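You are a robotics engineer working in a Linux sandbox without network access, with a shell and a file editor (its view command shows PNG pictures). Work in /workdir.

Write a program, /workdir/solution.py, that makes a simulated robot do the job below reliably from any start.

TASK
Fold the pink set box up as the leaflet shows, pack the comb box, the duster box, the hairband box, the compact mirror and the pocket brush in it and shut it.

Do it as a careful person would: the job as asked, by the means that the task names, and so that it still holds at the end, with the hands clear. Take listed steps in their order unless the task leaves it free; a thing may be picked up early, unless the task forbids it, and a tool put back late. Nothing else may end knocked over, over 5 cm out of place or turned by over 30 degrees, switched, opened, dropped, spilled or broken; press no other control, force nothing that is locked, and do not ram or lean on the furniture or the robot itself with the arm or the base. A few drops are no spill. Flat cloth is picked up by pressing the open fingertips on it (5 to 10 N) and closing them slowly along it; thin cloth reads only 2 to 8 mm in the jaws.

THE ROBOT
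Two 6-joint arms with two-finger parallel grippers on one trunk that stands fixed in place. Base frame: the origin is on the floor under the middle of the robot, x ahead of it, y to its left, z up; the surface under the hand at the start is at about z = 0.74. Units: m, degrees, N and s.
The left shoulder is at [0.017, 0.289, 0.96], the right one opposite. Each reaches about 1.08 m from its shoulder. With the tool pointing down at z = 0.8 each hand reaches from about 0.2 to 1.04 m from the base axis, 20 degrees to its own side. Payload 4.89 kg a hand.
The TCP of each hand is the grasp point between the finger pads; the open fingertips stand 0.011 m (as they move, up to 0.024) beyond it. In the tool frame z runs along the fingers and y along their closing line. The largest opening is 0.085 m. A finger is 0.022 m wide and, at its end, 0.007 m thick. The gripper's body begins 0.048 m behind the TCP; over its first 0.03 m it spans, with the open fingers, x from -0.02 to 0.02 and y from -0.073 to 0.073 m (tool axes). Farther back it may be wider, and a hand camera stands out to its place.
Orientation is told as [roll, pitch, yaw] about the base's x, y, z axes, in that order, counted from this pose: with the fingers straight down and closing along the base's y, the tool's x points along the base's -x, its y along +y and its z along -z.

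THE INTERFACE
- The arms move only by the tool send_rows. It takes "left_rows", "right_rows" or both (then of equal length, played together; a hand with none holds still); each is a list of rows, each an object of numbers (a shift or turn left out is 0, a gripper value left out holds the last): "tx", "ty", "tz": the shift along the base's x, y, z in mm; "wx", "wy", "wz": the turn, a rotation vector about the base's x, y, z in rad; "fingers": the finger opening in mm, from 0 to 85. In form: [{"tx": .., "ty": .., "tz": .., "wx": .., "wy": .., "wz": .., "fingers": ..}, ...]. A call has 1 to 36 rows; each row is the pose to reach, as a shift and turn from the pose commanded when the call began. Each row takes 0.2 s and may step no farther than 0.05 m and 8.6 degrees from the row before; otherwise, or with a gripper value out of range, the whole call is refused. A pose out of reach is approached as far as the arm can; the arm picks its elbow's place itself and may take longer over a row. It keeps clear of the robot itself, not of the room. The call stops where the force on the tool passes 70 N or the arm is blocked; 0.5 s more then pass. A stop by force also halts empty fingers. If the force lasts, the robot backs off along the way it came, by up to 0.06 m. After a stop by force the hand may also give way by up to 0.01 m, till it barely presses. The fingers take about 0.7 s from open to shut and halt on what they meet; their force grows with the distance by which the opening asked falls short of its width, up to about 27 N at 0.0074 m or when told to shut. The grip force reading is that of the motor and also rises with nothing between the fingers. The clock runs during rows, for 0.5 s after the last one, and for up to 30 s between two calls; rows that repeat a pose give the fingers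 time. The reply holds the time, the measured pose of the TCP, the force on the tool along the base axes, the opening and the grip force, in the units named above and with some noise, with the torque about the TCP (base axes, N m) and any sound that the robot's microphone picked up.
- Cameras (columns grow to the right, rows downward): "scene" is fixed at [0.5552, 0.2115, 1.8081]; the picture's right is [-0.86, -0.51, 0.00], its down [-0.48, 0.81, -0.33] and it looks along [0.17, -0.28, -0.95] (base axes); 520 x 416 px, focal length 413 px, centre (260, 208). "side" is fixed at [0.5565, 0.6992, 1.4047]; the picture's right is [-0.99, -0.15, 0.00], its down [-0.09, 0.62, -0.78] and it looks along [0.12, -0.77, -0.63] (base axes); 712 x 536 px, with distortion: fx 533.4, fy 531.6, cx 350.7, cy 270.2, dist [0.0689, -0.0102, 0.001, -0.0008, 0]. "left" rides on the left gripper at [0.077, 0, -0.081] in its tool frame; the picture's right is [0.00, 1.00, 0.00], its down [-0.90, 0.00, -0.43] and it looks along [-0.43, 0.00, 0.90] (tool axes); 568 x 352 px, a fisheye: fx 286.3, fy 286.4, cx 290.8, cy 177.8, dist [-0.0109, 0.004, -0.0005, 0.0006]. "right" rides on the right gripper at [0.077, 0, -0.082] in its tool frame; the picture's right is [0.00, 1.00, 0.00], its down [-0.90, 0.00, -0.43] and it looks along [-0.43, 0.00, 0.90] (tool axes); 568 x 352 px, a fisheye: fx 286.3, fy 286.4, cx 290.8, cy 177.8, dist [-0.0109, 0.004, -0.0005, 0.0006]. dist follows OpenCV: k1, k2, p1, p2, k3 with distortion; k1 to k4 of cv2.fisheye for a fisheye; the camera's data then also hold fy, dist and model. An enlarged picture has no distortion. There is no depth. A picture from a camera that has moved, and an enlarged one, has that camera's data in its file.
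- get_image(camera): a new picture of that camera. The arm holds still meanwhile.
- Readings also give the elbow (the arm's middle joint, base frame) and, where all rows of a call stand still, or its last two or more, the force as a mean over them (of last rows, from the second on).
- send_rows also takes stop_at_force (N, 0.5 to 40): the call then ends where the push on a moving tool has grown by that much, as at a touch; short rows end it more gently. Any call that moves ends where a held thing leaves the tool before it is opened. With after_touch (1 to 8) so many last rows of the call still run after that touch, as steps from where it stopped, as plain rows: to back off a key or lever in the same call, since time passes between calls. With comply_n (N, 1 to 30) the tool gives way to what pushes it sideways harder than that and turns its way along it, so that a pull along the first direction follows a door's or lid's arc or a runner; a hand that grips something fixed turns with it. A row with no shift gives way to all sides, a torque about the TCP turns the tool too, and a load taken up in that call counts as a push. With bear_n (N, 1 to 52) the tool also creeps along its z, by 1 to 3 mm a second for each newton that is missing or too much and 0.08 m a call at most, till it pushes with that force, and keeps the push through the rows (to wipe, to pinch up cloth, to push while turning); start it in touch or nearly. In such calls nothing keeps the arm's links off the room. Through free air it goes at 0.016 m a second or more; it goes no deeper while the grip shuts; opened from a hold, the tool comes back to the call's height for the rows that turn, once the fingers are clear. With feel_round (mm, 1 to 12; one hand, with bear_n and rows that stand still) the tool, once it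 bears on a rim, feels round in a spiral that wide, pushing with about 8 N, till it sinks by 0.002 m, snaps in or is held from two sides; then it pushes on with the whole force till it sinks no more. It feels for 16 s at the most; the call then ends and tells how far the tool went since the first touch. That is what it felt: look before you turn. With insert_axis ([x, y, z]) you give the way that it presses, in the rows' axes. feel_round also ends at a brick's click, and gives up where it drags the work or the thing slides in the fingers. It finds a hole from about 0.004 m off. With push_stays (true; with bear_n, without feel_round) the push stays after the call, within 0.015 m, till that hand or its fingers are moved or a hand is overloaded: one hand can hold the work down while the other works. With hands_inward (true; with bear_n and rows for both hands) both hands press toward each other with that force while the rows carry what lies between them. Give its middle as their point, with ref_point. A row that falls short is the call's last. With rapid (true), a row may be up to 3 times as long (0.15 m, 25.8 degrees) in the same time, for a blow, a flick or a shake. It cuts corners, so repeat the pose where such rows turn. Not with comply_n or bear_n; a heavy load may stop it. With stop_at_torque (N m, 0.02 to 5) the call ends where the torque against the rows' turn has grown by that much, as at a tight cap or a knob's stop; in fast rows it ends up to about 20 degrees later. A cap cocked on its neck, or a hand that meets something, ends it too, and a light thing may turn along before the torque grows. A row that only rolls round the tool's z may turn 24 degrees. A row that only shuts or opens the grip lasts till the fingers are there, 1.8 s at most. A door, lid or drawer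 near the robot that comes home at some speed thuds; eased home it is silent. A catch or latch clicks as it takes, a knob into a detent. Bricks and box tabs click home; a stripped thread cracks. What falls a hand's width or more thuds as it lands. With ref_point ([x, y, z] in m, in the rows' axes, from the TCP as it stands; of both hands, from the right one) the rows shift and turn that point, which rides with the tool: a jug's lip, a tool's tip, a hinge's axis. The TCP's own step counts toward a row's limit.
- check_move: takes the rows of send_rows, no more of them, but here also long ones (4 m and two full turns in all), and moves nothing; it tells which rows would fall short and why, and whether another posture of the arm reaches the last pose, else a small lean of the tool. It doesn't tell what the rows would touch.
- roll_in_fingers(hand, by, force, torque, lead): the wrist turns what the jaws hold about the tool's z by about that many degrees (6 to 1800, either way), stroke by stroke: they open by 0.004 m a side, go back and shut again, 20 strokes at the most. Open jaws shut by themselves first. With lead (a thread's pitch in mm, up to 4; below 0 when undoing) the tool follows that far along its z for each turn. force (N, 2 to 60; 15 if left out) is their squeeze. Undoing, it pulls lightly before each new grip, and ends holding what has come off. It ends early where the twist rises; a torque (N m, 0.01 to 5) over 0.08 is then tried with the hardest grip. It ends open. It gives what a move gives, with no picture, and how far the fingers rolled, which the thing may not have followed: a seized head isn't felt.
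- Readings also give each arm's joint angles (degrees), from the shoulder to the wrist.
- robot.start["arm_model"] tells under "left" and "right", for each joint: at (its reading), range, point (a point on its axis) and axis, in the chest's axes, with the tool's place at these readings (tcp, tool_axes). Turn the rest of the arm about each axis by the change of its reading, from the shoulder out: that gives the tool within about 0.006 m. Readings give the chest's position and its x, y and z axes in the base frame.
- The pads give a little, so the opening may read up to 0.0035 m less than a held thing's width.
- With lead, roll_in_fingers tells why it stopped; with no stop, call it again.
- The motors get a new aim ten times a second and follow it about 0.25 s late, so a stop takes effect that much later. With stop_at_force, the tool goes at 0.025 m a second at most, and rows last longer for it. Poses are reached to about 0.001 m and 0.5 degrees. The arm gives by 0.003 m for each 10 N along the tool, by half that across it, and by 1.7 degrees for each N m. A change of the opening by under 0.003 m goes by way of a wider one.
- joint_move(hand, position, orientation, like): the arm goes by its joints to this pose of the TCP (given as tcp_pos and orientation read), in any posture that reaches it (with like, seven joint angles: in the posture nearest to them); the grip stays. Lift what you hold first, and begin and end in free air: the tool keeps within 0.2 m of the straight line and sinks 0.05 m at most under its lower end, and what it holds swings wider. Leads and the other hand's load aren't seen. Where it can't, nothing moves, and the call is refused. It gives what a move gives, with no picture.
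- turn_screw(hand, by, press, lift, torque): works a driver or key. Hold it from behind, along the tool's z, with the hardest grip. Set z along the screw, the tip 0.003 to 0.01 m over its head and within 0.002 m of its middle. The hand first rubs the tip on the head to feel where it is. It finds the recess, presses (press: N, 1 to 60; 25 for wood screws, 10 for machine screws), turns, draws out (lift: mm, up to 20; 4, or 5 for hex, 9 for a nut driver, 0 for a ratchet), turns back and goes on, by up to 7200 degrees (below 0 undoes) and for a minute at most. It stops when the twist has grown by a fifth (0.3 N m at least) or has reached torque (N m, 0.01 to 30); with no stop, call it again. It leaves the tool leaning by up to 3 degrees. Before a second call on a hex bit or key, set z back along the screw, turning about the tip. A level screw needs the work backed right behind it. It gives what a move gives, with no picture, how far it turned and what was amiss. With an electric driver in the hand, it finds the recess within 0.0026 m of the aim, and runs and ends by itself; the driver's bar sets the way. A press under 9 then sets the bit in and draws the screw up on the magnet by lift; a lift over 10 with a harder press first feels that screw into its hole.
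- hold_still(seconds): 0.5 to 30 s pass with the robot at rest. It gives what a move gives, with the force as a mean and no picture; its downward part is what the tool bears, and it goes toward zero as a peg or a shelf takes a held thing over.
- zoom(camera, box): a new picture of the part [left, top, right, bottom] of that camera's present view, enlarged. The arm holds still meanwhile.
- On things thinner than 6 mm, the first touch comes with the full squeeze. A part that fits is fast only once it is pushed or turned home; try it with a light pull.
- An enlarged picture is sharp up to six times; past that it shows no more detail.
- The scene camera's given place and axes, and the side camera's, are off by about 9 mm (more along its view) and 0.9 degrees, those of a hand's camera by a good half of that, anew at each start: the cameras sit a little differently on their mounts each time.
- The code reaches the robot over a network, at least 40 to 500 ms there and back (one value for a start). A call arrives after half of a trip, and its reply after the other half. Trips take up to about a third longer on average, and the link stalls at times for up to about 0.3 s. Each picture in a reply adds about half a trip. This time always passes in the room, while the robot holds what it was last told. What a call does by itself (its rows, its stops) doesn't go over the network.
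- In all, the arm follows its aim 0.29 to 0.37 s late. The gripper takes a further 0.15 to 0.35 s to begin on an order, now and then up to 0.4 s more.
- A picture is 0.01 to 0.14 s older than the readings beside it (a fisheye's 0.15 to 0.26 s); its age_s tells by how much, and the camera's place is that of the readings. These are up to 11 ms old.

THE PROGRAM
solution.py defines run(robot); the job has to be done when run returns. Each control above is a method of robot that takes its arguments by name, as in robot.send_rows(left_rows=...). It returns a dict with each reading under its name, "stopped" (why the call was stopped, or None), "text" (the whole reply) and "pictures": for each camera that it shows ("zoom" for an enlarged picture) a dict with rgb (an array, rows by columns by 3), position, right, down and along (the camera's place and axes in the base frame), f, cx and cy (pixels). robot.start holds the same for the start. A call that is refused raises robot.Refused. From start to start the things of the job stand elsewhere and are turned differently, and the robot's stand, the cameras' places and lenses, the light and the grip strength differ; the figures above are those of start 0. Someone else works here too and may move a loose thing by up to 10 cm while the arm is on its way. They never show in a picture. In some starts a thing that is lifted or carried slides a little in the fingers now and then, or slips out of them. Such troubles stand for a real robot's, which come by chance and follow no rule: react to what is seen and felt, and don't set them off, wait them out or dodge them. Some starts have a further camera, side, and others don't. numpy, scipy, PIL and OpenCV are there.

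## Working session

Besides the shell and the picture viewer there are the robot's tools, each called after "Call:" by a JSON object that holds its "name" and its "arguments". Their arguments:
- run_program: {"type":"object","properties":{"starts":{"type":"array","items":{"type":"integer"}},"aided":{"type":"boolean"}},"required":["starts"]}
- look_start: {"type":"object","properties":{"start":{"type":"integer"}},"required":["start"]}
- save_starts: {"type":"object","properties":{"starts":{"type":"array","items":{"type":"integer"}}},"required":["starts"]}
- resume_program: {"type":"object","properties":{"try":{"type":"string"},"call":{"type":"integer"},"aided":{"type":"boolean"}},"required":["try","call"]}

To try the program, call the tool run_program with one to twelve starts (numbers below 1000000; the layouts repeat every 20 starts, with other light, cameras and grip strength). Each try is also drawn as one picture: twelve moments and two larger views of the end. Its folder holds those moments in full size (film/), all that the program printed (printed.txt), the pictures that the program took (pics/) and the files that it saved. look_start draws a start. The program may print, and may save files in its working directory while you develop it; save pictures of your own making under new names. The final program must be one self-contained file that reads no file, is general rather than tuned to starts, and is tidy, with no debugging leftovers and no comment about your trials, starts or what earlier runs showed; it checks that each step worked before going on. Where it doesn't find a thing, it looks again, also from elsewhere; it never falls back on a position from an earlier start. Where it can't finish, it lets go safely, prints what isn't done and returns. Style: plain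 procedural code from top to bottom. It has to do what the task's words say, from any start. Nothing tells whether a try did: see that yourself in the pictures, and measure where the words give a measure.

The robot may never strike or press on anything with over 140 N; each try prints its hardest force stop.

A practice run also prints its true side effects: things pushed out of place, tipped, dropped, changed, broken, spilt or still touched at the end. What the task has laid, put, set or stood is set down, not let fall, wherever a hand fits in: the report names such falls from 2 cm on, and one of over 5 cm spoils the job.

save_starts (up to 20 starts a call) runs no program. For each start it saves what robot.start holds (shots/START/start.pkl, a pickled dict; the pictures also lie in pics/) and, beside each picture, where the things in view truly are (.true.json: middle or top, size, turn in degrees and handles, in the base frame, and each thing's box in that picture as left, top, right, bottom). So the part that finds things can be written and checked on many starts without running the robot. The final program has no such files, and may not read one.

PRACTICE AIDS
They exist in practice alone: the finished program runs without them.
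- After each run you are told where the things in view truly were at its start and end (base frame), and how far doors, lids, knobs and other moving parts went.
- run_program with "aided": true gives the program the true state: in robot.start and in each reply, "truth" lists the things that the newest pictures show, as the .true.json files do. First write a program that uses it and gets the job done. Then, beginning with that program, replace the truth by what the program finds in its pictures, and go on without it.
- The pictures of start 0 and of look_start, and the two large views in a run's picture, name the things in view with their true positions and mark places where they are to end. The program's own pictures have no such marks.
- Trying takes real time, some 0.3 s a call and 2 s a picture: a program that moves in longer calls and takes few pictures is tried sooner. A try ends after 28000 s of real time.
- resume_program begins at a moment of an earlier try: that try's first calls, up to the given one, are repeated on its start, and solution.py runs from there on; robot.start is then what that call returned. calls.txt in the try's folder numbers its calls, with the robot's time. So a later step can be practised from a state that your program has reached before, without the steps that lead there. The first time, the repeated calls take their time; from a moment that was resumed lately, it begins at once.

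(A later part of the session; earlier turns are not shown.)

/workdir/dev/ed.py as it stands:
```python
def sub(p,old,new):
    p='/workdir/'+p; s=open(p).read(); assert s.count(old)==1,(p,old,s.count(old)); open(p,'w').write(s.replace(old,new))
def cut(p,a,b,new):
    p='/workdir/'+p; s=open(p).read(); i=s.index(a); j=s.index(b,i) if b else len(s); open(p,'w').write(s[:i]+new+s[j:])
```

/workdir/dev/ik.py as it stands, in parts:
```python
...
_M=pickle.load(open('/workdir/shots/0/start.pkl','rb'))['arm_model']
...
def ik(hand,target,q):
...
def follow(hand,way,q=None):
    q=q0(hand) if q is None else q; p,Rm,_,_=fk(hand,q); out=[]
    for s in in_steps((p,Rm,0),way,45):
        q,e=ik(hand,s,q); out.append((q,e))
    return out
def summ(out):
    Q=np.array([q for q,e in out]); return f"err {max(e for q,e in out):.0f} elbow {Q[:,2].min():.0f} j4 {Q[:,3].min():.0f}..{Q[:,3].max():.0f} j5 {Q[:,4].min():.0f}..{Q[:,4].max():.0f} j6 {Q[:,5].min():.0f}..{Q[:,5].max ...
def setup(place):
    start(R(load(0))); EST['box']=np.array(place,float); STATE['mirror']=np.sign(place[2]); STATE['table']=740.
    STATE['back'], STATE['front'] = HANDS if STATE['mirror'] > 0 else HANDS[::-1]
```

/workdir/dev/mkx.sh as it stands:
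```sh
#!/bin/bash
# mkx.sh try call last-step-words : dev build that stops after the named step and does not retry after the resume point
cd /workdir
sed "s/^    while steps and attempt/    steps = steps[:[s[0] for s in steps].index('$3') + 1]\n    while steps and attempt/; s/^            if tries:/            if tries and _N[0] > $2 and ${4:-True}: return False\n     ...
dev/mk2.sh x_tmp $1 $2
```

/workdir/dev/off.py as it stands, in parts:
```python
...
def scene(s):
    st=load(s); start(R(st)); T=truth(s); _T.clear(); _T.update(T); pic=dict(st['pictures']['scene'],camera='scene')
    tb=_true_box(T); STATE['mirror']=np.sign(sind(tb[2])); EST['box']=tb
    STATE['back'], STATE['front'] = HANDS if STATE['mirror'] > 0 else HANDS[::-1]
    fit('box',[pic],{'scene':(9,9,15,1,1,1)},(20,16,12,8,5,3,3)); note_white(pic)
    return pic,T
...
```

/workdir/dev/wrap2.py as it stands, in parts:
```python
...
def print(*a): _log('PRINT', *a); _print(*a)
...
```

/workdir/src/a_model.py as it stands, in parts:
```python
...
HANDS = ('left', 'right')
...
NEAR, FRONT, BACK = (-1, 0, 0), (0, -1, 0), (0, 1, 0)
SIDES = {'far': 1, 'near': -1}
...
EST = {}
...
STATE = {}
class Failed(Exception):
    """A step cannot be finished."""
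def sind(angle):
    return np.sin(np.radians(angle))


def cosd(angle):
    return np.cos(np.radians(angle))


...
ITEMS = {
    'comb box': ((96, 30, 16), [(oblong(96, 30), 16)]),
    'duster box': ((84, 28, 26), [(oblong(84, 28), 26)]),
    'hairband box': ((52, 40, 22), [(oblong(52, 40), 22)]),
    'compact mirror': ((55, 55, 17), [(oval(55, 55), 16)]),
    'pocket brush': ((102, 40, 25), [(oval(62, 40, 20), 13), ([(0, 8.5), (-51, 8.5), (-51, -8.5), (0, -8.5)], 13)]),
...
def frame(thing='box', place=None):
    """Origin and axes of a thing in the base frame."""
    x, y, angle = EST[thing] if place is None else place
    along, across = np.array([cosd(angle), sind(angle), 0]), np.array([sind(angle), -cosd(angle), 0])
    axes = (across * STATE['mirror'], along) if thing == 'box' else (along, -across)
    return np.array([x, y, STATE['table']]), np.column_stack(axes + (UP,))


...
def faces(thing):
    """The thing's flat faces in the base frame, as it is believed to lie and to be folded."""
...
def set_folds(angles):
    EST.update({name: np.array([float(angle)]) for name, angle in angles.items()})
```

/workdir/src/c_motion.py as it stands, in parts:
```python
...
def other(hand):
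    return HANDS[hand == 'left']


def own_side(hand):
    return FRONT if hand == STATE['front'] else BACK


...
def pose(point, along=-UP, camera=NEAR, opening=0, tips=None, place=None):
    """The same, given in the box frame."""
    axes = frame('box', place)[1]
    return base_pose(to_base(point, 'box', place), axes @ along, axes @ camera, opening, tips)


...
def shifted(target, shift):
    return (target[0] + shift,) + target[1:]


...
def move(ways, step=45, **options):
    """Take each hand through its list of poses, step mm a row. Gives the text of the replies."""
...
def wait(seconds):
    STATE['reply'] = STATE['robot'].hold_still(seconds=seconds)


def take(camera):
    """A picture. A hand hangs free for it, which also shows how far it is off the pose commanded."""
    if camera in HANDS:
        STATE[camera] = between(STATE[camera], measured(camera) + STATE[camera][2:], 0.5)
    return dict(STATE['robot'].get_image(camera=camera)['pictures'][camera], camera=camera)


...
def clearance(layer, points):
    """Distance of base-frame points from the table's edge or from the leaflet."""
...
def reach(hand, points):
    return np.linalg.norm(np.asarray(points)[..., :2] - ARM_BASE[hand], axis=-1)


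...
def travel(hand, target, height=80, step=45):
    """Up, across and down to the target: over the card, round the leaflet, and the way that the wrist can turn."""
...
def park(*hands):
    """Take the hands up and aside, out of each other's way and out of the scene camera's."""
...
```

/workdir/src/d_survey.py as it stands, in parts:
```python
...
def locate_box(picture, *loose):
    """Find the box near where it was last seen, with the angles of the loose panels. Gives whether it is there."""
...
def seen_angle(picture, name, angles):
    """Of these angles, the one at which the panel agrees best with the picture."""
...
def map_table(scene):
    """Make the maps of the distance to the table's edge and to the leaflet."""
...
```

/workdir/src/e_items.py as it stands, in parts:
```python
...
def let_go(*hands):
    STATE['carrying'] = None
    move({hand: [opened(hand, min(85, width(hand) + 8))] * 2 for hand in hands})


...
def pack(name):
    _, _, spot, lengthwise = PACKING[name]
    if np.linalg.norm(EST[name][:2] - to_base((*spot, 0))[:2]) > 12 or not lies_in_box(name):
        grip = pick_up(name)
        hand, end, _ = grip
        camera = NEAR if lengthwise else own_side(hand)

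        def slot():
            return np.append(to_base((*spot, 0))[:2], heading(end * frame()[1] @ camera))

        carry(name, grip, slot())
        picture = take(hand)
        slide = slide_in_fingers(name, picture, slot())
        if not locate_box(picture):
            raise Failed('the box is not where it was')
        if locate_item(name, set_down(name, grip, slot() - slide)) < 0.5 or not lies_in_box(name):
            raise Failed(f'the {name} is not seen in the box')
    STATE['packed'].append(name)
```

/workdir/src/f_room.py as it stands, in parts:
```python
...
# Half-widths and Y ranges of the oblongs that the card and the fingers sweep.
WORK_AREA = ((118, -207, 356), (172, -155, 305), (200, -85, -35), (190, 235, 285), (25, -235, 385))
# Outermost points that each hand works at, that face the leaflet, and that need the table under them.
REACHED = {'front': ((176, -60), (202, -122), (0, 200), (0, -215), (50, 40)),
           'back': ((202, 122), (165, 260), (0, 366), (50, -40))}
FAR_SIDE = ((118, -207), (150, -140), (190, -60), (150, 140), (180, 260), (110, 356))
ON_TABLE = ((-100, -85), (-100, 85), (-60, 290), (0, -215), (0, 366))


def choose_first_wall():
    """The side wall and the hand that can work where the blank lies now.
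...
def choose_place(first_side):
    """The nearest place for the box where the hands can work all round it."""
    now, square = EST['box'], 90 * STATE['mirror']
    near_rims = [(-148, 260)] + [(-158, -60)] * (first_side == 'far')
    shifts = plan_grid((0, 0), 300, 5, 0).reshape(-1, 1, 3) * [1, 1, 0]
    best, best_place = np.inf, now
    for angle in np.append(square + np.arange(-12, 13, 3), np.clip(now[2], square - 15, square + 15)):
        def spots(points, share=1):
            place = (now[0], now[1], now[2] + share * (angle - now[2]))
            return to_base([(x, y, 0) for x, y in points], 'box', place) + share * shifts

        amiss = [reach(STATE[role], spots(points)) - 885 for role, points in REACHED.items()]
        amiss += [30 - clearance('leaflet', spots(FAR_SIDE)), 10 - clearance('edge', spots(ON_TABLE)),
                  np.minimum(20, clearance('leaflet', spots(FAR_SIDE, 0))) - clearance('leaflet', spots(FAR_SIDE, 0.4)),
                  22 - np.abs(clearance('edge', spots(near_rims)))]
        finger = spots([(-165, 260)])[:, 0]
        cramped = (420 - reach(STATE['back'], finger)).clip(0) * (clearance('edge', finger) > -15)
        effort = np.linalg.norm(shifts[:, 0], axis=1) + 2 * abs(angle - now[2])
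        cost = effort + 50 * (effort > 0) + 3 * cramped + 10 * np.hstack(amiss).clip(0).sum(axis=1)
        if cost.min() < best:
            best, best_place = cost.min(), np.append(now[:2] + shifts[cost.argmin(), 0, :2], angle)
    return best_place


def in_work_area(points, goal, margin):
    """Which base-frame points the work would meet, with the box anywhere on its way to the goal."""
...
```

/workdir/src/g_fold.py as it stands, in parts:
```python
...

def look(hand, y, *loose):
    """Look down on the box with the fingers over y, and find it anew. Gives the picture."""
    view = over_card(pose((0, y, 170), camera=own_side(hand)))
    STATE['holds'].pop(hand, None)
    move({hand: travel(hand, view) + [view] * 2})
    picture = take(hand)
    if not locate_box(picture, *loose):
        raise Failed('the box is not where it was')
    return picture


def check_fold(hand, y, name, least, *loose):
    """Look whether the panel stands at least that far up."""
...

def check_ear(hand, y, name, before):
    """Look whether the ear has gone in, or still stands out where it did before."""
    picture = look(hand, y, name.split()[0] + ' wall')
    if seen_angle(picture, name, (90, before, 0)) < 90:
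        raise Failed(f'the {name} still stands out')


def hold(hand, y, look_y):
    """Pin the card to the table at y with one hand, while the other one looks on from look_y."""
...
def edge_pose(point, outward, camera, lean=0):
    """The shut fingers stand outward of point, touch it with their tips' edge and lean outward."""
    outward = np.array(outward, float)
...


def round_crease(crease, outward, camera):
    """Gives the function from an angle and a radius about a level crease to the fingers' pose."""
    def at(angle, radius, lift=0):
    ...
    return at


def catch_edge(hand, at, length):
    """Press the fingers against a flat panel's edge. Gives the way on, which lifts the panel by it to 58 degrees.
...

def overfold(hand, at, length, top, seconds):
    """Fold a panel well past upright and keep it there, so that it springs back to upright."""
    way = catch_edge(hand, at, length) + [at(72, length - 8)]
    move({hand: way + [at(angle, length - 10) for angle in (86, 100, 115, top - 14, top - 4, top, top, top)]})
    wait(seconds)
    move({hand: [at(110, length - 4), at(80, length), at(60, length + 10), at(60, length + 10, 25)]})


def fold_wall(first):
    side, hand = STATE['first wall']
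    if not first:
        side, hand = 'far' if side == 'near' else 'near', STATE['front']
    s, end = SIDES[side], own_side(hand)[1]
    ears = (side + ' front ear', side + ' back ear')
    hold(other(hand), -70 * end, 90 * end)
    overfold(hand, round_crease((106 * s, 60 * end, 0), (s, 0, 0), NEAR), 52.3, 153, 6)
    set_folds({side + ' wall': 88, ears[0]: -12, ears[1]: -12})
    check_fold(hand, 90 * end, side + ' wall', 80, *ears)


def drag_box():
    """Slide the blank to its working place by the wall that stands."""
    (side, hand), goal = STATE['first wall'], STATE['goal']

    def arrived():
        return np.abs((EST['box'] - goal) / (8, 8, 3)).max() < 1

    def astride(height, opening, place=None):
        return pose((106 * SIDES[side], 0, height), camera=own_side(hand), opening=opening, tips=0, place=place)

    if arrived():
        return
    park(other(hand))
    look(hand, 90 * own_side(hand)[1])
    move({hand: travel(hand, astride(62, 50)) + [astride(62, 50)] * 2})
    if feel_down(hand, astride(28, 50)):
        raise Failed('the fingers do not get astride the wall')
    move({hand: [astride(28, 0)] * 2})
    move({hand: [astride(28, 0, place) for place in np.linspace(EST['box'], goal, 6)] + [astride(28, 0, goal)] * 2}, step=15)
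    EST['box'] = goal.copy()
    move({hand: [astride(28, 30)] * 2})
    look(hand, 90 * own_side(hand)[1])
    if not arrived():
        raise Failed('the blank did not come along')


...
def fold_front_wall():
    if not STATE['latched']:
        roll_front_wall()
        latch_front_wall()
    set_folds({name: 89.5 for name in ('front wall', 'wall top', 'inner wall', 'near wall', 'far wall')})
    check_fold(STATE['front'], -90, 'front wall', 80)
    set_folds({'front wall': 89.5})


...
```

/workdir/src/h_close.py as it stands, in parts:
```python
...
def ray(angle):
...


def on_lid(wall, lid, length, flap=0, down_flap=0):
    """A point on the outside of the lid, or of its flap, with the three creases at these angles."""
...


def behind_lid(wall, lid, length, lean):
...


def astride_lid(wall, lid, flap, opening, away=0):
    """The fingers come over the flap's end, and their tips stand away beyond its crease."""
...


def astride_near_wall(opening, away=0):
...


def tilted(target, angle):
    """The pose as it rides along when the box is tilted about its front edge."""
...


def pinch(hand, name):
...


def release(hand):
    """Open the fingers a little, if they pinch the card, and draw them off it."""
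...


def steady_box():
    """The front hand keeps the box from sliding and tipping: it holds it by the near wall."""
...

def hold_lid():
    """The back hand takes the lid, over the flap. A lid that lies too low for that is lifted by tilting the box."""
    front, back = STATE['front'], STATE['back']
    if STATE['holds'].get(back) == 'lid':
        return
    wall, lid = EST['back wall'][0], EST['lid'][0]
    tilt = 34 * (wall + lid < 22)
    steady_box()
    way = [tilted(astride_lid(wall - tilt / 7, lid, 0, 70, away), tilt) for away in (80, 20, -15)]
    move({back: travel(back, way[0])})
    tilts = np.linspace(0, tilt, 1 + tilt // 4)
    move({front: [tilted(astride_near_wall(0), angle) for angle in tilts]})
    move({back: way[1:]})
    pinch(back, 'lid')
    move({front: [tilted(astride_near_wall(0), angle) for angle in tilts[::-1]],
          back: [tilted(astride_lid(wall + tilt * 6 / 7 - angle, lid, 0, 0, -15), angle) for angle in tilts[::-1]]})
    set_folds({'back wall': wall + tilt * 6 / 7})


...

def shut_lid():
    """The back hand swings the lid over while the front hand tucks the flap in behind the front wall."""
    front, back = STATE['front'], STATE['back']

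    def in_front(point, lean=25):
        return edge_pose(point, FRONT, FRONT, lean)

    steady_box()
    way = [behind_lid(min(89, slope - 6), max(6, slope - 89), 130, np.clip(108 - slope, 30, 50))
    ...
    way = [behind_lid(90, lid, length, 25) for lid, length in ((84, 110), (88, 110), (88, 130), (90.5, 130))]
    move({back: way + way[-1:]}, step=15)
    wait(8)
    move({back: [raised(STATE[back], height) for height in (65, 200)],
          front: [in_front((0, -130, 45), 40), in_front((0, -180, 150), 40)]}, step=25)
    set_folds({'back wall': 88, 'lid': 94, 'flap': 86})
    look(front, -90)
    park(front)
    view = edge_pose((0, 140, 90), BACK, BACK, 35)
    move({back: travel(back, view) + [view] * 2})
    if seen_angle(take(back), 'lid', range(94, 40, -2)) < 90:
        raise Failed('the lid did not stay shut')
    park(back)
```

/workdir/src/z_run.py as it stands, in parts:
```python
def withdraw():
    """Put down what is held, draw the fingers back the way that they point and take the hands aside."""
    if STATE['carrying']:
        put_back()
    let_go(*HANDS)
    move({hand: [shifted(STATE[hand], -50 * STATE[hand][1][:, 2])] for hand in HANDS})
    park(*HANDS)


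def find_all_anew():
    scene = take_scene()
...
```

```bash
cd /workdir; cat > dev/t23.py <<'E'
exec(open('/workdir/dev/ik.py').read())
places=[(690,1,-90),(572,-14,-78),(545,-58,-99),(649,-48,90),(611,-190,100),(642,-165,105),(604,-37,-75),(687,109,-103),(669,134,-102),(687,72,-99),(663,-33,-93),(527,-62,-102),(663,-140,104)]
for wall,lid in ((72,17),(65,10)):
  print(wall,lid)
  for pl in places:
    setup(pl); front,back=STATE['front'],STATE['back']; line=str(pl)
    for s in (1,-1):
        def over_lid(x, length, height):
            return pose(on_lid(wall, lid, length) + (x * s, 0, 0) + height * ray(wall + lid + 90), -ray(wall + lid + 60), FRONT)
        def at(angle, up=0, out=0):
            return over_lid(111 + out + 34 * cosd(angle), np.interp(angle, (80, 110), (144, 127)) + up,
                        34 * sind(angle) + np.interp(angle, (60, 105, 160), (-22, 6, 7.5)))
        q=follow(front,[astride_near_wall(0,70)])[-1][0]
        line+=' | '+summ(follow(front,[at(-12,45)]+[at(a) for a in (-12,35,80,120,162)],q))
    q=follow(back,[astride_lid(32,0,0,0,-15)])[-1][0]
    line+=' | B '+summ(follow(back,[astride_lid(wall,lid,0,0,-15)],q))[:18]
    print(line)
E
python3 dev/t23.py
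```

```text
72 17
(690, 1, -90) | err 0 elbow 48 j4 127..141 j5 32..57 j6 -77..-65 | err 0 elbow 102 j4 144..170 j5 33..55 j6 -75..-54 | B err 0 elbow 77 j4 
(572, -14, -78) | err 0 elbow 81 j4 161..175 j5 38..62 j6 -54..-45 | err 0 elbow 116 j4 167..196 j5 44..61 j6 -50..-29 | B err 0 elbow 95 j4 
(545, -58, -99) | err 0 elbow 71 j4 138..148 j5 32..57 j6 -77..-65 | err 0 elbow 116 j4 148..177 j5 33..55 j6 -75..-53 | B err 0 elbow 108 j4
(649, -48, 90) | err 0 elbow 65 j4 131..141 j5 32..57 j6 -81..-69 | err 0 elbow 113 j4 144..170 j5 32..55 j6 -80..-59 | B err 0 elbow 80 j4 
(611, -190, 100) | err 0 elbow 76 j4 100..121 j5 32..59 j6 -116..-105 | err 0 elbow 119 j4 104..120 j5 33..57 j6 -124..-114 | B err 0 elbow 71 j4 
(642, -165, 105) | err 0 elbow 65 j4 92..117 j5 32..59 j6 -119..-109 | err 0 elbow 110 j4 99..116 j5 34..57 j6 -127..-117 | B err 0 elbow 71 j4 
(604, -37, -75) | err 0 elbow 74 j4 161..176 j5 41..64 j6 -49..-41 | err 0 elbow 108 j4 167..195 j5 48..63 j6 -44..-25 | B err 0 elbow 91 j4 
(687, 109, -103) | err 0 elbow 51 j4 96..120 j5 31..57 j6 -109..-99 | err 0 elbow 103 j4 110..122 j5 32..55 j6 -114..-104 | B err 0 elbow 70 j4 
(669, 134, -102) | err 0 elbow 59 j4 98..121 j5 31..58 j6 -110..-100 | err 0 elbow 108 j4 109..121 j5 32..56 j6 -117..-106 | B err 0 elbow 70 j4 
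(687, 72, -99) | err 0 elbow 51 j4 107..127 j5 31..57 j6 -97..-88 | err 0 elbow 105 j4 126..140 j5 31..54 j6 -99..-86 | B err 0 elbow 74 j4 
(663, -33, -93) | err 0 elbow 49 j4 128..141 j5 32..57 j6 -76..-65 | err 0 elbow 103 j4 144..170 j5 33..55 j6 -74..-54 | B err 0 elbow 86 j4 
(527, -62, -102) | err 0 elbow 72 j4 136..145 j5 32..57 j6 -80..-68 | err 0 elbow 118 j4 146..174 j5 32..55 j6 -79..-57 | B err 0 elbow 111 j4
(663, -140, 104) | err 0 elbow 59 j4 94..119 j5 32..58 j6 -114..-104 | err 0 elbow 107 j4 104..118 j5 33..56 j6 -121..-112 | B err 0 elbow 71 j4 
65 10
(690, 1, -90) | err 0 elbow 30 j4 112..140 j5 47..59 j6 -75..-63 | err 0 elbow 94 j4 143..155 j5 48..59 j6 -73..-53 | B err 0 elbow 87 j4 
(572, -14, -78) | err 0 elbow 67 j4 142..161 j5 52..64 j6 -53..-47 | err 0 elbow 102 j4 164..173 j5 58..64 j6 -50..-31 | B err 0 elbow 100 j4
(545, -58, -99) | err 0 elbow 59 j4 126..145 j5 47..59 j6 -76..-63 | err 0 elbow 107 j4 148..162 j5 48..59 j6 -74..-51 | B err 0 elbow 118 j4
(649, -48, 90) | err 0 elbow 53 j4 121..141 j5 46..59 j6 -80..-66 | err 0 elbow 105 j4 144..158 j5 47..58 j6 -78..-55 | B err 0 elbow 91 j4 
(611, -190, 100) | err 0 elbow 74 j4 111..123 j5 45..60 j6 -111..-91 | err 0 elbow 118 j4 120..131 j5 45..59 j6 -112..-91 | B err 0 elbow 90 j4 
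(642, -165, 105) | err 0 elbow 64 j4 104..119 j5 45..60 j6 -114..-94 | err 0 elbow 111 j4 115..125 j5 45..60 j6 -115..-97 | B err 0 elbow 91 j4 
(604, -37, -75) | err 0 elbow 58 j4 140..161 j5 54..65 j6 -48..-43 | err 0 elbow 94 j4 164..171 j5 60..66 j6 -44..-28 | B err 0 elbow 91 j4 
(687, 109, -103) | err 0 elbow 46 j4 101..122 j5 45..59 j6 -105..-88 | err 0 elbow 102 j4 122..132 j5 45..58 j6 -105..-86 | B err 0 elbow 88 j4 
(669, 134, -102) | err 0 elbow 54 j4 104..122 j5 45..59 j6 -106..-88 | err 0 elbow 106 j4 122..132 j5 45..59 j6 -107..-88 | B err 0 elbow 88 j4 
(687, 72, -99) | err 0 elbow 42 j4 106..128 j5 45..58 j6 -95..-80 | err 0 elbow 100 j4 130..142 j5 45..58 j6 -95..-74 | B err 0 elbow 89 j4 
(663, -33, -93) | err 0 elbow 31 j4 113..140 j5 47..59 j6 -75..-63 | err 0 elbow 94 j4 143..156 j5 48..59 j6 -73..-52 | B err 0 elbow 96 j4 
(527, -62, -102) | err 0 elbow 61 j4 126..143 j5 47..59 j6 -79..-65 | err 0 elbow 110 j4 146..161 j5 48..58 j6 -77..-53 | B err 0 elbow 122 j4
(663, -140, 104) | err 0 elbow 56 j4 103..120 j5 45..60 j6 -109..-91 | err 0 elbow 107 j4 118..129 j5 45..59 j6 -110..-92 | B err 0 elbow 89 j4 
```

```bash
cd /workdir; cat dev/ed.py; python3 - <<'E'
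s=open('src/h_close.py').read()
a=s.index('def hold_lid():'); b=s.index('def shut_lid():')
new='''def take_lid():
    """The back hand takes the lid, over the flap. A lid that lies too low for that is lifted by tilting the box."""
    front, back = STATE['front'], STATE['back']
    wall, lid = EST['back wall'][0], EST['lid'][0]
    tilt = 34 * (wall + lid < 22)
    way = [tilted(astride_lid(wall - tilt / 7, lid, 0, 70, away), tilt) for away in (80, 20, -15)]
    move({back: travel(back, way[0])})
    tilts = np.linspace(0, tilt, 1 + tilt // 4)
    move({front: [tilted(astride_near_wall(0), angle) for angle in tilts]})
    move({back: way[1:]})
    pinch(back, 'lid')
    move({front: [tilted(astride_near_wall(0), angle) for angle in tilts[::-1]],
          back: [tilted(astride_lid(wall + tilt * 6 / 7 - angle, lid, 0, 0, -15), angle) for angle in tilts[::-1]]})
    set_folds({'back wall': wall + tilt * 6 / 7})


def turn_held(away, wall, lid, flap):
    """The back hand, which pinches the flap, brings the three creases to these angles."""
    names, goal = ('back wall', 'lid', 'flap'), (wall, lid, flap)
    way = np.linspace([EST[name][0] for name in names], goal, 10)
    move({STATE['back']: [astride_lid(*angles, 0, away) for angles in way]})
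    set_folds(dict(zip(names, goal)))


def check_from_front(name, least):
    """Look at the upright lid from the front, whether the panel stands at least that far up."""
    front, before = STATE['front'], dict(EST)
    move({front: [pose((0, -20, 190), -ray(120), FRONT)] * 3})
    picture = take(front)
    if not locate_box(picture, 'back wall', 'lid'):
        raise Failed('the lid does not stand as it should')
    seen_angle(picture, name, range(0, 111, 5))
    locate_box(picture, 'back wall', 'lid', name)
    angle = EST[name][0]
    EST.update(before)
    if angle < least:
        raise Failed(f'the {name} stands at only {angle:.0f} degrees')


def raise_back_wall():
    """Stand the back wall up by the lid. The back hand goes on holding the lid upright."""
    if STATE['holds'].get(STATE['back']) == 'lid':
        return
    steady_box()
    take_lid()
    turn_held(-15, 89, 5, 0)
    wait(6)
    turn_held(-15, 72, 17, 0)
    release(STATE['front'])
    check_from_front('back wall', 55)


def fold_wing(side):
    """The front hand hooks the wing by its upper edge and presses it round, well past square."""
    front, s, name = STATE['front'], SIDES[side], side + ' wing'
    raise_back_wall()
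    wall, lid = EST['back wall'][0], EST['lid'][0]

    def over_lid(x, length, height):
        return pose(on_lid(wall, lid, length) + (x * s, 0, 0) + height * ray(wall + lid + 90), -ray(wall + lid + 60), FRONT)

    def at(angle):
        return over_lid(111 + 34 * cosd(angle), np.interp(angle, (80, 110), (144, 127)),
                        34 * sind(angle) + np.interp(angle, (60, 105, 160), (-22, 6, 7.5)))

    move({front: [over_lid(144, 205, 60), over_lid(144, 154, -29)]
          + [at(angle) for angle in (-12, 10, 35, 60, 80, 92, 105, 120, 138, 152, 162, 162, 162)]})
    wait(3)
    move({front: [at(125), at(100), over_lid(117, 133, 38), over_lid(117, 160, 90)]})
    set_folds({name: 92})
    check_from_front(name, 87)


def fold_flap():
    """The back hand leans the lid open, slides up to the flap alone and turns that about its crease."""
    front, back = STATE['front'], STATE['back']
    raise_back_wall()
    steady_box()
    turn_held(-15, 36, 4, 0)
    move({back: [astride_lid(36, 4, 0, 10, away) for away in (-15, -15, -15, 15)]})
    pinch(back, 'flap')
    turn_held(15, 32, 4, 100)
    wait(5)
    turn_held(15, 34, 4, 57)
    release(back)
    release(front)
    check_fold(back, 290, 'flap', 40, 'back wall')


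'''
open('src/h_close.py','w').write(s[:a]+new+s[b:])
E
dev/mkx.sh 043_start58 117 'fold the flap'
```

```text
def sub(p,old,new):
    p='/workdir/'+p; s=open(p).read(); assert s.count(old)==1,(p,old,s.count(old)); open(p,'w').write(s.replace(old,new))
def cut(p,a,b,new):
    p='/workdir/'+p; s=open(p).read(); i=s.index(a); j=s.index(b,i) if b else len(s); open(p,'w').write(s[:i]+new+s[j:])
```

Call:
{"name": "resume_program", "arguments": {"try": "043_start58", "call": 117, "aided": true}}

```text
start 58: the program ran to its end; ended at 379 s after 44 calls; force stops 0; side effects: none; picture: runs/048_start58/film.png
truly, at the start (base frame, m): pink set box middle [0.688, -0.038, 0.741], turned 151.0 degrees; comb box middle [0.838, -0.48, 0.748], turned -79.0 degrees; pink set box inside top [0.688, -0.039, 0.742], turned 151.0 degrees; duster box middle [0.816, -0.305, 0.753], turned -139.0 degrees; hairband box middle [0.671, -0.452, 0.751], turned 178.0 degrees; compact mirror middle [0.56, 0.369, 0.748], turned -96.0 degrees; pocket brush middle [0.706, 0.383, 0.752], turned -67.0 degrees; pink set box right front ear middle [0.627, 0.124, 0.741], turned to -0.0 degrees (shut 90.0, open 0.0); pink set box lid flap middle [0.532, -0.318, 0.741], turned to 0.0 degrees (shut 90.0, open 0.0); pink set box right side middle [0.573, 0.026, 0.741], turned to 0.0 degrees (shut 90.0, open 0.0); pink set box lid middle [0.582, -0.228, 0.741], turned to 0.0 degrees (shut 90.0, open 0.0); pink set box right lid wing middle [0.473, -0.171, 0.741], turned to 0.0 degrees (shut 90.0, open 0.0); pink set box left lid wing middle [0.688, -0.291, 0.741], turned to 0.0 degrees (shut 90.0, open 0.0); pink set box front wall middle [0.742, 0.059, 0.741], turned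 to -0.0 degrees (shut 90.0, open 0.0); pink set box wall top middle [0.756, 0.084, 0.741], turned to -0.0 degrees (shut 90.0, open 0.0); pink set box right back ear middle [0.52, -0.07, 0.741], turned to 0.0 degrees (shut 90.0, open 0.0)
truly, at the end (base frame, m): pink set box middle [0.669, -0.03, 0.741], turned 178.0 degrees; comb box middle [0.838, -0.48, 0.748], turned -79.0 degrees; pink set box inside top [0.669, -0.031, 0.742], turned 178.0 degrees; duster box middle [0.749, -0.557, 0.753], turned -138.0 degrees; hairband box middle [0.671, -0.452, 0.751], turned 178.0 degrees; compact mirror middle [0.56, 0.369, 0.748], turned -96.0 degrees; pocket brush middle [0.706, 0.383, 0.752], turned -67.0 degrees; pink set box lid flap middle [0.661, -0.286, 0.889], turned to 57.1 degrees (shut 90.0, open 0.0); pink set box right side middle [0.563, -0.027, 0.767], turned to 90.1 degrees (shut 90.0, open 0.0); pink set box wall top middle [0.671, 0.053, 0.793], turned to 85.3 degrees (shut 90.0, open 0.0); pink set box inner wall middle [0.671, 0.05, 0.768], turned to 93.9 degrees (shut 90.0, open 0.0); pink set box front wall middle [0.671, 0.055, 0.767], turned to 89.5 degrees (shut 90.0, open 0.0); pink set box right back ear middle [0.588, -0.11, 0.767], turned to 88.5 degrees (shut 90.0, open 0.0); pink set box lid middle [0.663, -0.222, 0.819], turned to 2.2 degrees (shut 90.0, open 0.0); pink set box right lid wing middle [0.56, -0.21, 0.837], turned to 87.0 degrees (shut 90.0, open 0.0); pink set box left lid wing middle [0.767, -0.216, 0.837], turned to 87.0 degrees (shut 90.0, open 0.0)
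truly, parts that move: pink set box right front ear turns from 90 (shut) to 0 (open) degrees: -0 at the start, -0 to -0 on the way, -0 at the end; pink set box lid flap turns from 90 (shut) to 0 (open) degrees: 0 at the start, -1 to 99.6 on the way, 57.1 at the end; pink set box right side turns from 90 (shut) to 0 (open) degrees: 0 at the start, 0 to 90.9 on the way, 90.1 at the end; pink set box lid turns from 90 (shut) to 0 (open) degrees: 0 at the start, -2.1 to 14.9 on the way, 2.2 at the end; pink set box right lid wing turns from 90 (shut) to 0 (open) degrees: 0 at the start, 0 to 151.9 on the way, 87 at the end; pink set box left lid wing turns from 90 (shut) to 0 (open) degrees: 0 at the start, 0 to 152 on the way, 87 at the end; pink set box front wall turns from 90 (shut) to 0 (open) degrees: -0 at the start, -0 to 89.5 on the way, 89.5 at the end; pink set box wall top turns from 90 (shut) to 0 (open) degrees: -0 at the start, -0 to 85.6 on the way, 85.3 at the end
The box is folded, packed and shut.
```

```bash
cd /workdir; sed -n '/^\[118\]/,$p' runs/048_start58/log.txt | cut -c1-200; cat dev/pics.py dev/t10.py
```

```text
[118] look t=276.4 
[119] look pic left 
   > box True sup=0.83 [669. -29. -92.] err=(0.8,-0.4,-0.04)
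[120] steady_box t=279.8 
[121] steady_box t=282.2 
[122] pinch t=283.9 w=2.3 
[123] take_lid t=288.8 
[124] take_lid t=291.5 w=2.3 bw=-4 lid=-2
[125] take_lid t=293.8 
[126] pinch t=295.9 w=1.9 lid=-0
[127] take_lid t=298.5 F(1,-0,4) w=2.3 w=1.9 lid=8
[128] turn_held t=301.2 w=1.9 lid=5
[129] raise_back_wall t=307.8 
[130] turn_held t=310.5 w=1.9 lid=12
[131] release t=312.3 B(1,-0,3) 
[132] release t=313.4 
[133] check_from_front t=315.4 B(0,-0,3) bw=76
[134] check_from_front pic left 
   > box True sup=0.95 [669. -32. -92.] err=(1.2,-0.2,-0.44) back wall=75 lid=14
   > seen back wall=75
   > box True sup=0.95 [669. -32. -92.] err=(1.1,0.4,-0.44) back wall=76 lid=12 back wall=76
[135] fold_wing t=320.3 Fw=152 lid=14 bw=74
[136] fold_wing t=323.9 
[137] fold_wing t=325.6 Fw=87
[138] check_from_front t=327.6 
[139] check_from_front pic left 
   > box True sup=0.89 [669. -30. -92.] err=(0.6,-1.0,0.38) back wall=76 lid=13
   > seen far wing=95
   > box True sup=0.96 [668. -31. -92.] err=(0.3,0.3,-0.19) back wall=75 lid=13 far wing=88
[140] fold_wing t=332.5 Nw=152
[141] fold_wing t=336.1 
[142] fold_wing t=337.8 Nw=87
[143] check_from_front t=339.8 
[144] check_from_front pic left 
   > box True sup=0.79 [669. -32. -92.] err=(1.1,1.8,-0.41) back wall=75 lid=17
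   > seen near wing=90
   > box True sup=0.89 [669. -32. -92.] err=(1.1,2.1,0.12) back wall=76 lid=15 near wing=88
[145] look t=342.3 
[146] look pic left 
   > box True sup=0.80 [669. -30. -92.] err=(1.0,-0.5,-0.04)
[147] steady_box t=345.0 
[148] steady_box t=347.3 
[149] pinch t=349.1 w=1.9 
[150] turn_held t=352.8 w=1.9 lid=3
[151] fold_flap t=354.9 
[152] pinch t=356.4 w=2.0 
[153] turn_held t=361.0 w=2.0 flap=100
[154] fold_flap t=366.5 
[155] turn_held t=369.3 w=2.0 flap=57
[156] release t=370.8 
[157] release t=372.0 bw=34
[158] release t=373.5 
[159] release t=374.7 
[160] look t=378.6 
[161] look pic right 
   > box True sup=0.63 [669. -34. -92.] err=(-0.1,4.3,-0.05)
   > seen flap=70
   > box True sup=0.68 [668. -36. -92.] err=(-1.0,6.6,-0.00) flap=68 back wall=35
PRINT The box is folded, packed and shut.
END real 297
exec(open('/workdir/dev/off.py').read())
Rr=rec(sys.argv[1]); ims=[]
for i in [k for k in range(int(sys.argv[2]),min(len(Rr),int(sys.argv[3]))) if Rr[k][0]=='get_image']:
    pic=at(Rr,i); ims.append(tagged(overlay(pic,['box']),i))
montage(ims,3,470)
exec(open('/workdir/dev/off.py').read())
ims=[]
for a in sys.argv[2:]:
    r,i=a.split(':'); pic=at(rec(r),int(i)); ims.append(tagged(pic['rgb'].copy(),a))
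montage(ims,int(sys.argv[1]))
```

View /workdir/runs/048_start58/film.png

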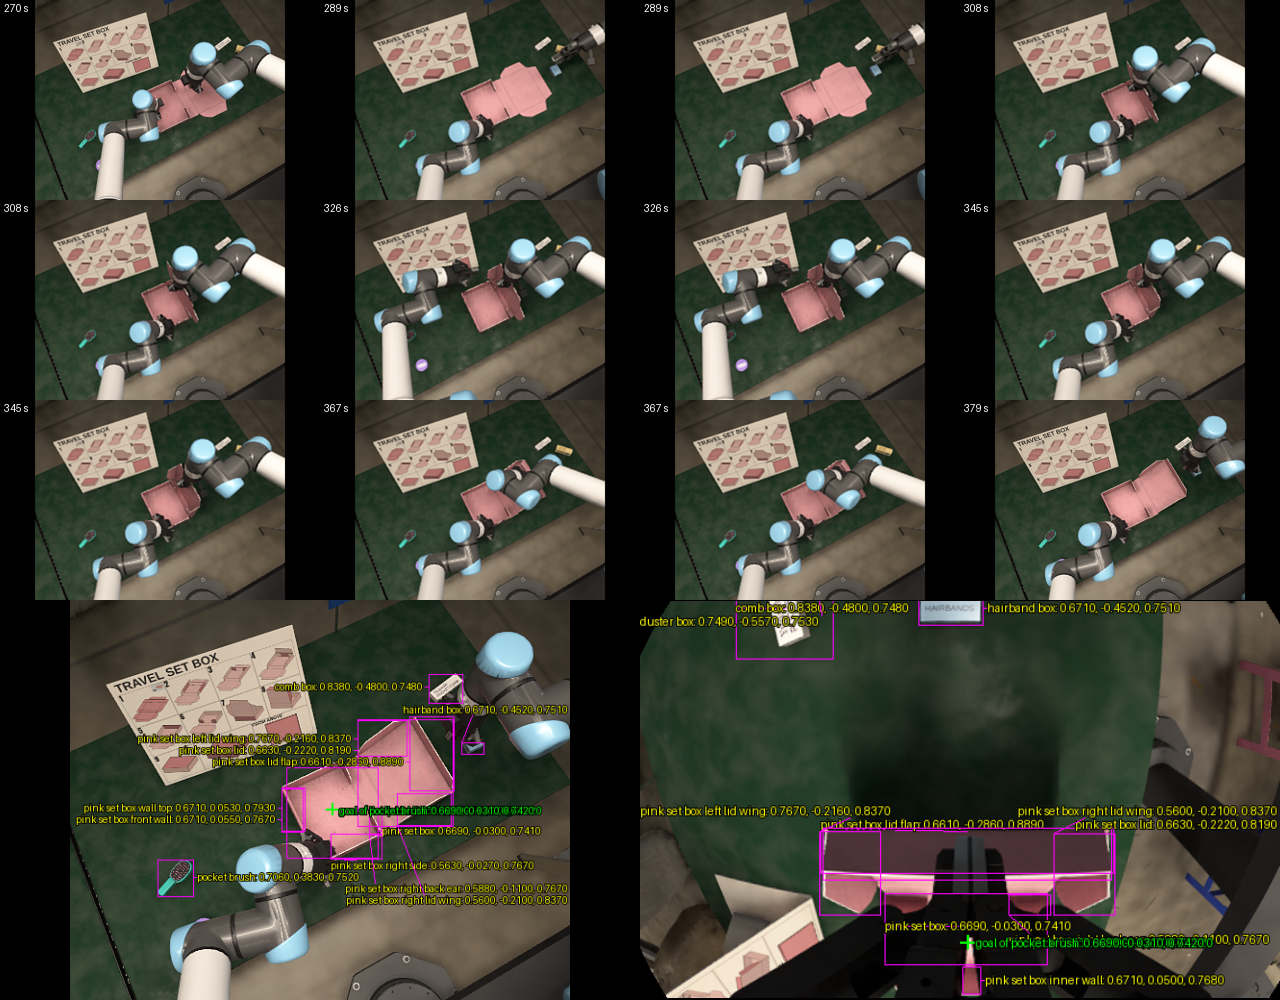

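```bash
cd /workdir; cp -r src bak/src_1330; cat > dev/p1.py <<'E'
exec(open('/workdir/dev/ed.py').read())
cut('src/g_fold.py','def look(hand','def check_ear','''def picture_from(hand, view):
    STATE['holds'].pop(hand, None)
    move({hand: travel(hand, view) + [view] * 2})
    return take(hand)


def look(hand, y, *loose):
    """Look down on the box with the fingers over y, and find it anew. Gives the picture."""
    picture = picture_from(hand, pose((0, y, 170), camera=own_side(hand)))
    if not locate_box(picture, *loose):
        raise Failed('the box is not where it was')
    return picture


def check_fold(picture, name, least, *loose):
    """See whether the panel stands at least that far up."""
    seen_angle(picture, name, range(0, 111, 5))
    if not locate_box(picture, name, *loose):
        raise Failed('the box does not look as it should')
    if EST[name][0] < least:
        raise Failed(f'the {name} stands at only {EST[name][0]:.0f} degrees')


''')
cut('src/g_fold.py','def overfold','def drag_box','''def fold_wall(first):
    """Fold a side wall well past upright and keep it there, so that it springs back to upright."""
    side, hand = STATE['first wall']
    if not first:
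        side, hand = 'far' if side == 'near' else 'near', STATE['front']
    s, end = SIDES[side], own_side(hand)[1]
    ears = (side + ' front ear', side + ' back ear')
    hold(other(hand), -70 * end, 90 * end)
    at = round_crease((106 * s, 60 * end, 0), (s, 0, 0), NEAR)
    way = catch_edge(hand, at, 52.3) + [at(72, 44.3)]
    move({hand: way + [at(angle, 42.3) for angle in (86, 100, 115, 139, 149, 153, 153, 153)]})
    wait(6)
    move({hand: [at(110, 48.3), at(80, 52.3), at(60, 62.3), at(60, 62.3, 25)]})
    set_folds({side + ' wall': 88, ears[0]: -12, ears[1]: -12})
    check_fold(look(hand, 90 * end), side + ' wall', 80, *ears)


''')
sub('src/g_fold.py',"check_fold(STATE['front'], -90, 'front wall', 80)","check_fold(look(STATE['front'], -90), 'front wall', 80)")
cut('src/h_close.py','def check_from_front','def raise_back_wall','''def check_from_front(name, least):
    """Check a fold of the upright lid. The fingers that hold the lid tell its place better than this picture does."""
    front, before = STATE['front'], dict(EST)
    move({front: [pose((0, -20, 190), -ray(120), FRONT)] * 3})
    picture = take(front)
    locate_box(picture, 'back wall', 'lid')
    check_fold(picture, name, least, 'back wall', 'lid')
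    EST.update(before)


''')
sub('src/h_close.py',"(-12, 10, 35, 60, 80, 92, 105, 120, 138, 152, 162, 162, 162)]})\n    wait(3)","(-12, 10, 35, 60, 80, 92, 105, 120, 138, 152, 162, 168, 168)]})\n    wait(5)")
sub('src/h_close.py',"check_from_front(name, 87)","check_from_front(name, 85)")
sub('src/h_close.py',"check_fold(back, 290, 'flap', 40, 'back wall')","check_fold(picture_from(back, pose((20, 110, 240))), 'flap', 40, 'back wall')")
sub('src/h_close.py',"    view = edge_pose((0, 140, 90), BACK, BACK, 35)\n    move({back: travel(back, view) + [view] * 2})\n    if seen_angle(take(back), 'lid',","    if seen_angle(picture_from(back, edge_pose((0, 140, 90), BACK, BACK, 35)), 'lid',")
sub('src/h_close.py',"    front, back = STATE['front'], STATE['back']\n    raise_back_wall()\n    steady_box()\n    turn_held(-15, 36","    front, back = STATE['front'], STATE['back']\n    raise_back_wall()\n    steady_box()\n    turn_held(-15, 36")
sub('src/e_items.py',"if not locate_box(picture):","if not locate_box(picture, 'back wall'):")
sub('src/f_room.py',"(190, 235, 285), (25, -235, 385))","(215, 110, 270), (25, -235, 0))")
sub('src/f_room.py',"""REACHED = {'front': ((176, -60), (202, -122), (0, 200), (0, -215), (50, 40)),
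           'back': ((202, 122), (165, 260), (0, 366), (50, -40))}""","""REACHED = {'front': ((176, -60), (202, -122), (0, 200), (0, -215), (50, 40)), 'back': ((202, 122), (50, -40))}""")
sub('src/f_room.py',"(0, -215), (0, 366))\n\n\ndef choose_first","(0, -215))\n\n\ndef choose_first")
sub('src/f_room.py',"    near_rims = [(-148, 260)] + [(-158, -60)] * (first_side == 'far')\n","")
sub('src/f_room.py',"""                  22 - np.abs(clearance('edge', spots(near_rims)))]
        finger = spots([(-165, 260)])[:, 0]
        cramped = (420 - reach(STATE['back'], finger)).clip(0) * (clearance('edge', finger) > -15)
""","""                  (22 - np.abs(clearance('edge', spots([(-158, -60)])))) * (first_side == 'far')]
""")
sub('src/f_room.py'," + 3 * cramped + "," + ")
sub('src/z_run.py',"""    let_go(*HANDS)
    move({hand: [shifted(STATE[hand], -50 * STATE[hand][1][:, 2])] for hand in HANDS})
    park(*HANDS)
""","""    let_go(*HANDS)
    move({hand: [shifted(STATE[hand], -70 * STATE[hand][1][:, 2])] for hand in HANDS})
    park(*HANDS)
    if EST['back wall'][0] > 35 and EST['lid'][0] < 30:
        set_folds({'back wall': 35, 'lid': 3})
""")
E
python3 dev/p1.py; cat > dev/t24.py <<'E'
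exec(open('/workdir/dev/ik.py').read())
def tight(out):
    Q=np.array([q for q,e in out]); rng=np.array(_M['left']['range'])[J]
    m=np.minimum(Q-rng[:,0],rng[:,1]-Q).min(0)
    return f"e{max(e for q,e in out):.0f} m{m.min():.0f}@{m.argmin()+1} j5>{np.abs(Q[:,4]).min():.0f}"
for sd in range(20):
    pic,T=scene(sd); map_table(pic)
    for n in ITEMS:
        EST[n]=np.array([*(1000*np.array(T[n]['centre'][:2])),T[n]['yaw']]) if n in T else np.array([0,0,0.])
    side,hand=choose_first_wall(); g=choose_place(side)
    moved=[n[:4] for n in ITEMS if in_work_area(np.vstack(faces(n)),g,0).any()]
    line=f"{sd} {EST['box'].round(0)}->{g.round(0)} {side} {moved}"
    EST['box']=g; front,back=STATE['front'],STATE['back']; wall,lid=72,17
    for s in (1,-1):
        def over_lid(x, length, height):
            return pose(on_lid(wall, lid, length) + (x * s, 0, 0) + height * ray(wall + lid + 90), -ray(wall + lid + 60), FRONT)
        q=follow(front,[pose((0,-90,170),camera=FRONT)])[-1][0]
        line+=' | '+tight(follow(front,[astride_near_wall(0),tilted(astride_near_wall(0),34),astride_near_wall(0,70),pose((0, -20, 190), -ray(120), FRONT),over_lid(144,205,60),over_lid(144,154,-29),over_lid(77,127,15)],q))
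    q=follow(back,[pose((0,120,170),camera=BACK)])[-1][0]
    line+=' | B '+tight(follow(back,[tilted(astride_lid(-5,0,0,70,80),34),tilted(astride_lid(-5,0,0,70,-15),34),astride_lid(29,0,0,0,-15),astride_lid(89,5,0,0,-15),astride_lid(36,4,0,0,15),astride_lid(32,4,50,0,15),astride_lid(32,4,100,0,15),astride_lid(34,4,57,0,85),pose((20,110,240)),shifted(behind_lid(20,6,130,50),frame()[1]@(0,90,0)),behind_lid(20,6,130,50),behind_lid(89,20,110,30),behind_lid(90,90,130,25)],q))
    print(line)
E
python3 dev/t24.py
```

```text
0 [ 710.   -4. -118.]->[690.   1. -90.] near ['dust'] | e0 m47@3 j5>26 | e0 m47@3 j5>26 | B e0 m37@5 j5>33
1 [612. -14. -93.]->[552. -14. -93.] near ['dust', 'hair'] | e0 m28@3 j5>26 | e0 m28@3 j5>26 | B e0 m32@3 j5>35
2 [545. -58. -99.]->[545. -58. -99.] near ['comb', 'dust'] | e0 m33@3 j5>26 | e0 m33@3 j5>26 | B e0 m26@3 j5>36
3 [669. -48.  82.]->[649. -48.  90.] near [] | e0 m38@3 j5>27 | e0 m38@3 j5>27 | B e0 m39@5 j5>31
4 [ 636. -210.  100.]->[ 611. -190.  100.] near ['dust'] | e0 m29@6 j5>32 | e0 m29@6 j5>33 | B e0 m33@3 j5>29
5 [ 707. -225.  113.]->[ 642. -165.  105.] near ['pock'] | e0 m28@6 j5>32 | e0 m28@6 j5>35 | B e0 m30@3 j5>29
6 [ 652.   89. -120.]->[ 652.   89. -105.] near ['comp'] | e0 m37@6 j5>31 | e0 m37@6 j5>32 | B e0 m31@3 j5>29
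7 [619. -37. -69.]->[604. -37. -75.] near ['dust', 'hair'] | e0 m33@3 j5>36 | e0 m33@3 j5>36 | B e0 m34@5 j5>42
8 [ 571.  -67. -107.]->[ 571.  -67. -105.] near ['hair'] | e0 m43@3 j5>27 | e0 m43@3 j5>27 | B e0 m22@3 j5>34
9 [ 782.  119. -103.]->[ 687.  109. -103.] near ['dust'] | e0 m38@6 j5>31 | e0 m38@6 j5>32 | B e0 m40@3 j5>29
10 [ 690. -173.  104.]->[ 660. -143.  104.] near ['dust'] | e0 m32@6 j5>32 | e0 m32@6 j5>33 | B e0 m34@3 j5>29
11 [ 679.  159. -108.]->[ 664.  139. -105.] near [] | e0 m32@6 j5>32 | e0 m32@6 j5>33 | B e0 m33@3 j5>29
12 [ 742.   52. -103.]->[687.  72. -99.] near ['comp'] | e0 m49@6 j5>31 | e0 m49@6 j5>31 | B e0 m43@5 j5>29
13 [ 645.   51. -115.]->[640.  46. -87.] near ['dust', 'comp'] | e0 m35@3 j5>26 | e0 m35@3 j5>26 | B e0 m38@5 j5>33
14 [641. -34. -99.]->[651. -34. -96.] near [] | e0 m46@3 j5>26 | e0 m46@3 j5>26 | B e0 m39@5 j5>33
15 [ 581.   11. -126.]->[ 581.   11. -105.] near ['dust', 'hair'] | e0 m41@3 j5>31 | e0 m41@3 j5>31 | B e0 m21@3 j5>30
16 [634. -65. -85.]->[599. -70. -85.] near ['dust'] | e0 m37@3 j5>30 | e0 m37@3 j5>30 | B e0 m35@5 j5>40
17 [ 723. -200.  104.]->[ 663. -140.  104.] near ['comp', 'pock'] | e0 m33@6 j5>32 | e0 m33@6 j5>33 | B e0 m35@3 j5>29
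18 [ 688.  -38. -119.]->[663. -33. -93.] near ['dust'] | e0 m46@3 j5>26 | e0 m46@3 j5>26 | B e0 m38@5 j5>34
19 [ 637.   -7. -109.]->[ 527.  -62. -102.] near ['comb', 'hair'] | e0 m33@3 j5>27 | e0 m33@3 j5>27 | B e0 m20@3 j5>36
```

```bash
cd /workdir; ls runs | tail -3; cat src/z_run.py | head -30; sed -n '/^def take_lid/,/^def shut_lid/p' src/h_close.py
```

```text
046_start58
047_start58
048_start58


def withdraw():
    """Put down what is held, draw the fingers back the way that they point and take the hands aside."""
    if STATE['carrying']:
        put_back()
    let_go(*HANDS)
    move({hand: [shifted(STATE[hand], -70 * STATE[hand][1][:, 2])] for hand in HANDS})
    park(*HANDS)
    if EST['back wall'][0] > 35 and EST['lid'][0] < 30:
        set_folds({'back wall': 35, 'lid': 3})


def find_all_anew():
    scene = take_scene()
    if not locate_box(scene):
        look_for('box', scene)
        EST['box'][2] = wrap(EST['box'][2])
    revise_folds(scene)
    locate_box(scene)
    find_items(scene)


def attempt(words, step, *arguments):
    """Do a step. If it fails, withdraw, find everything anew and do it again. Gives whether it was done."""
    for tries in range(4):
        try:
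            if tries:
                withdraw()
                find_all_anew()
def take_lid():
    """The back hand takes the lid, over the flap. A lid that lies too low for that is lifted by tilting the box."""
    front, back = STATE['front'], STATE['back']
    wall, lid = EST['back wall'][0], EST['lid'][0]
    tilt = 34 * (wall + lid < 22)
    way = [tilted(astride_lid(wall - tilt / 7, lid, 0, 70, away), tilt) for away in (80, 20, -15)]
    move({back: travel(back, way[0])})
    tilts = np.linspace(0, tilt, 1 + tilt // 4)
    move({front: [tilted(astride_near_wall(0), angle) for angle in tilts]})
    move({back: way[1:]})
    pinch(back, 'lid')
    move({front: [tilted(astride_near_wall(0), angle) for angle in tilts[::-1]],
          back: [tilted(astride_lid(wall + tilt * 6 / 7 - angle, lid, 0, 0, -15), angle) for angle in tilts[::-1]]})
    set_folds({'back wall': wall + tilt * 6 / 7})


def turn_held(away, wall, lid, flap):
    """The back hand, which pinches the flap, brings the three creases to these angles."""
    names, goal = ('back wall', 'lid', 'flap'), (wall, lid, flap)
    way = np.linspace([EST[name][0] for name in names], goal, 10)
    move({STATE['back']: [astride_lid(*angles, 0, away) for angles in way]})
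    set_folds(dict(zip(names, goal)))


def check_from_front(name, least):
    """Check a fold of the upright lid. The fingers that hold the lid tell its place better than this picture does."""
    front, before = STATE['front'], dict(EST)
    move({front: [pose((0, -20, 190), -ray(120), FRONT)] * 3})
    picture = take(front)
    locate_box(picture, 'back wall', 'lid')
    check_fold(picture, name, least, 'back wall', 'lid')
    EST.update(before)


def raise_back_wall():
    """Stand the back wall up by the lid. The back hand goes on holding the lid upright."""
    if STATE['holds'].get(STATE['back']) == 'lid':
        return
    steady_box()
    take_lid()
    turn_held(-15, 89, 5, 0)
    wait(6)
    turn_held(-15, 72, 17, 0)
    release(STATE['front'])
    check_from_front('back wall', 55)


def fold_wing(side):
    """The front hand hooks the wing by its upper edge and presses it round, well past square."""
    front, s, name = STATE['front'], SIDES[side], side + ' wing'
    raise_back_wall()
    wall, lid = EST['back wall'][0], EST['lid'][0]

    def over_lid(x, length, height):
        return pose(on_lid(wall, lid, length) + (x * s, 0, 0) + height * ray(wall + lid + 90), -ray(wall + lid + 60), FRONT)

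    def at(angle):
        return over_lid(111 + 34 * cosd(angle), np.interp(angle, (80, 110), (144, 127)),
                        34 * sind(angle) + np.interp(angle, (60, 105, 160), (-22, 6, 7.5)))

    move({front: [over_lid(144, 205, 60), over_lid(144, 154, -29)]
          + [at(angle) for angle in (-12, 10, 35, 60, 80, 92, 105, 120, 138, 152, 162, 168, 168)]})
    wait(5)
    move({front: [at(125), at(100), over_lid(117, 133, 38), over_lid(117, 160, 90)]})
    set_folds({name: 92})
    check_from_front(name, 85)


def fold_flap():
    """The back hand leans the lid open, slides up to the flap alone and turns that about its crease."""
    front, back = STATE['front'], STATE['back']
    raise_back_wall()
    steady_box()
    turn_held(-15, 36, 4, 0)
    move({back: [astride_lid(36, 4, 0, 10, away) for away in (-15, -15, -15, 15)]})
    pinch(back, 'flap')
    turn_held(15, 32, 4, 100)
    wait(5)
    turn_held(15, 34, 4, 57)
    release(back)
    release(front)
    check_fold(picture_from(back, pose((20, 110, 240))), 'flap', 40, 'back wall')


def shut_lid():
```

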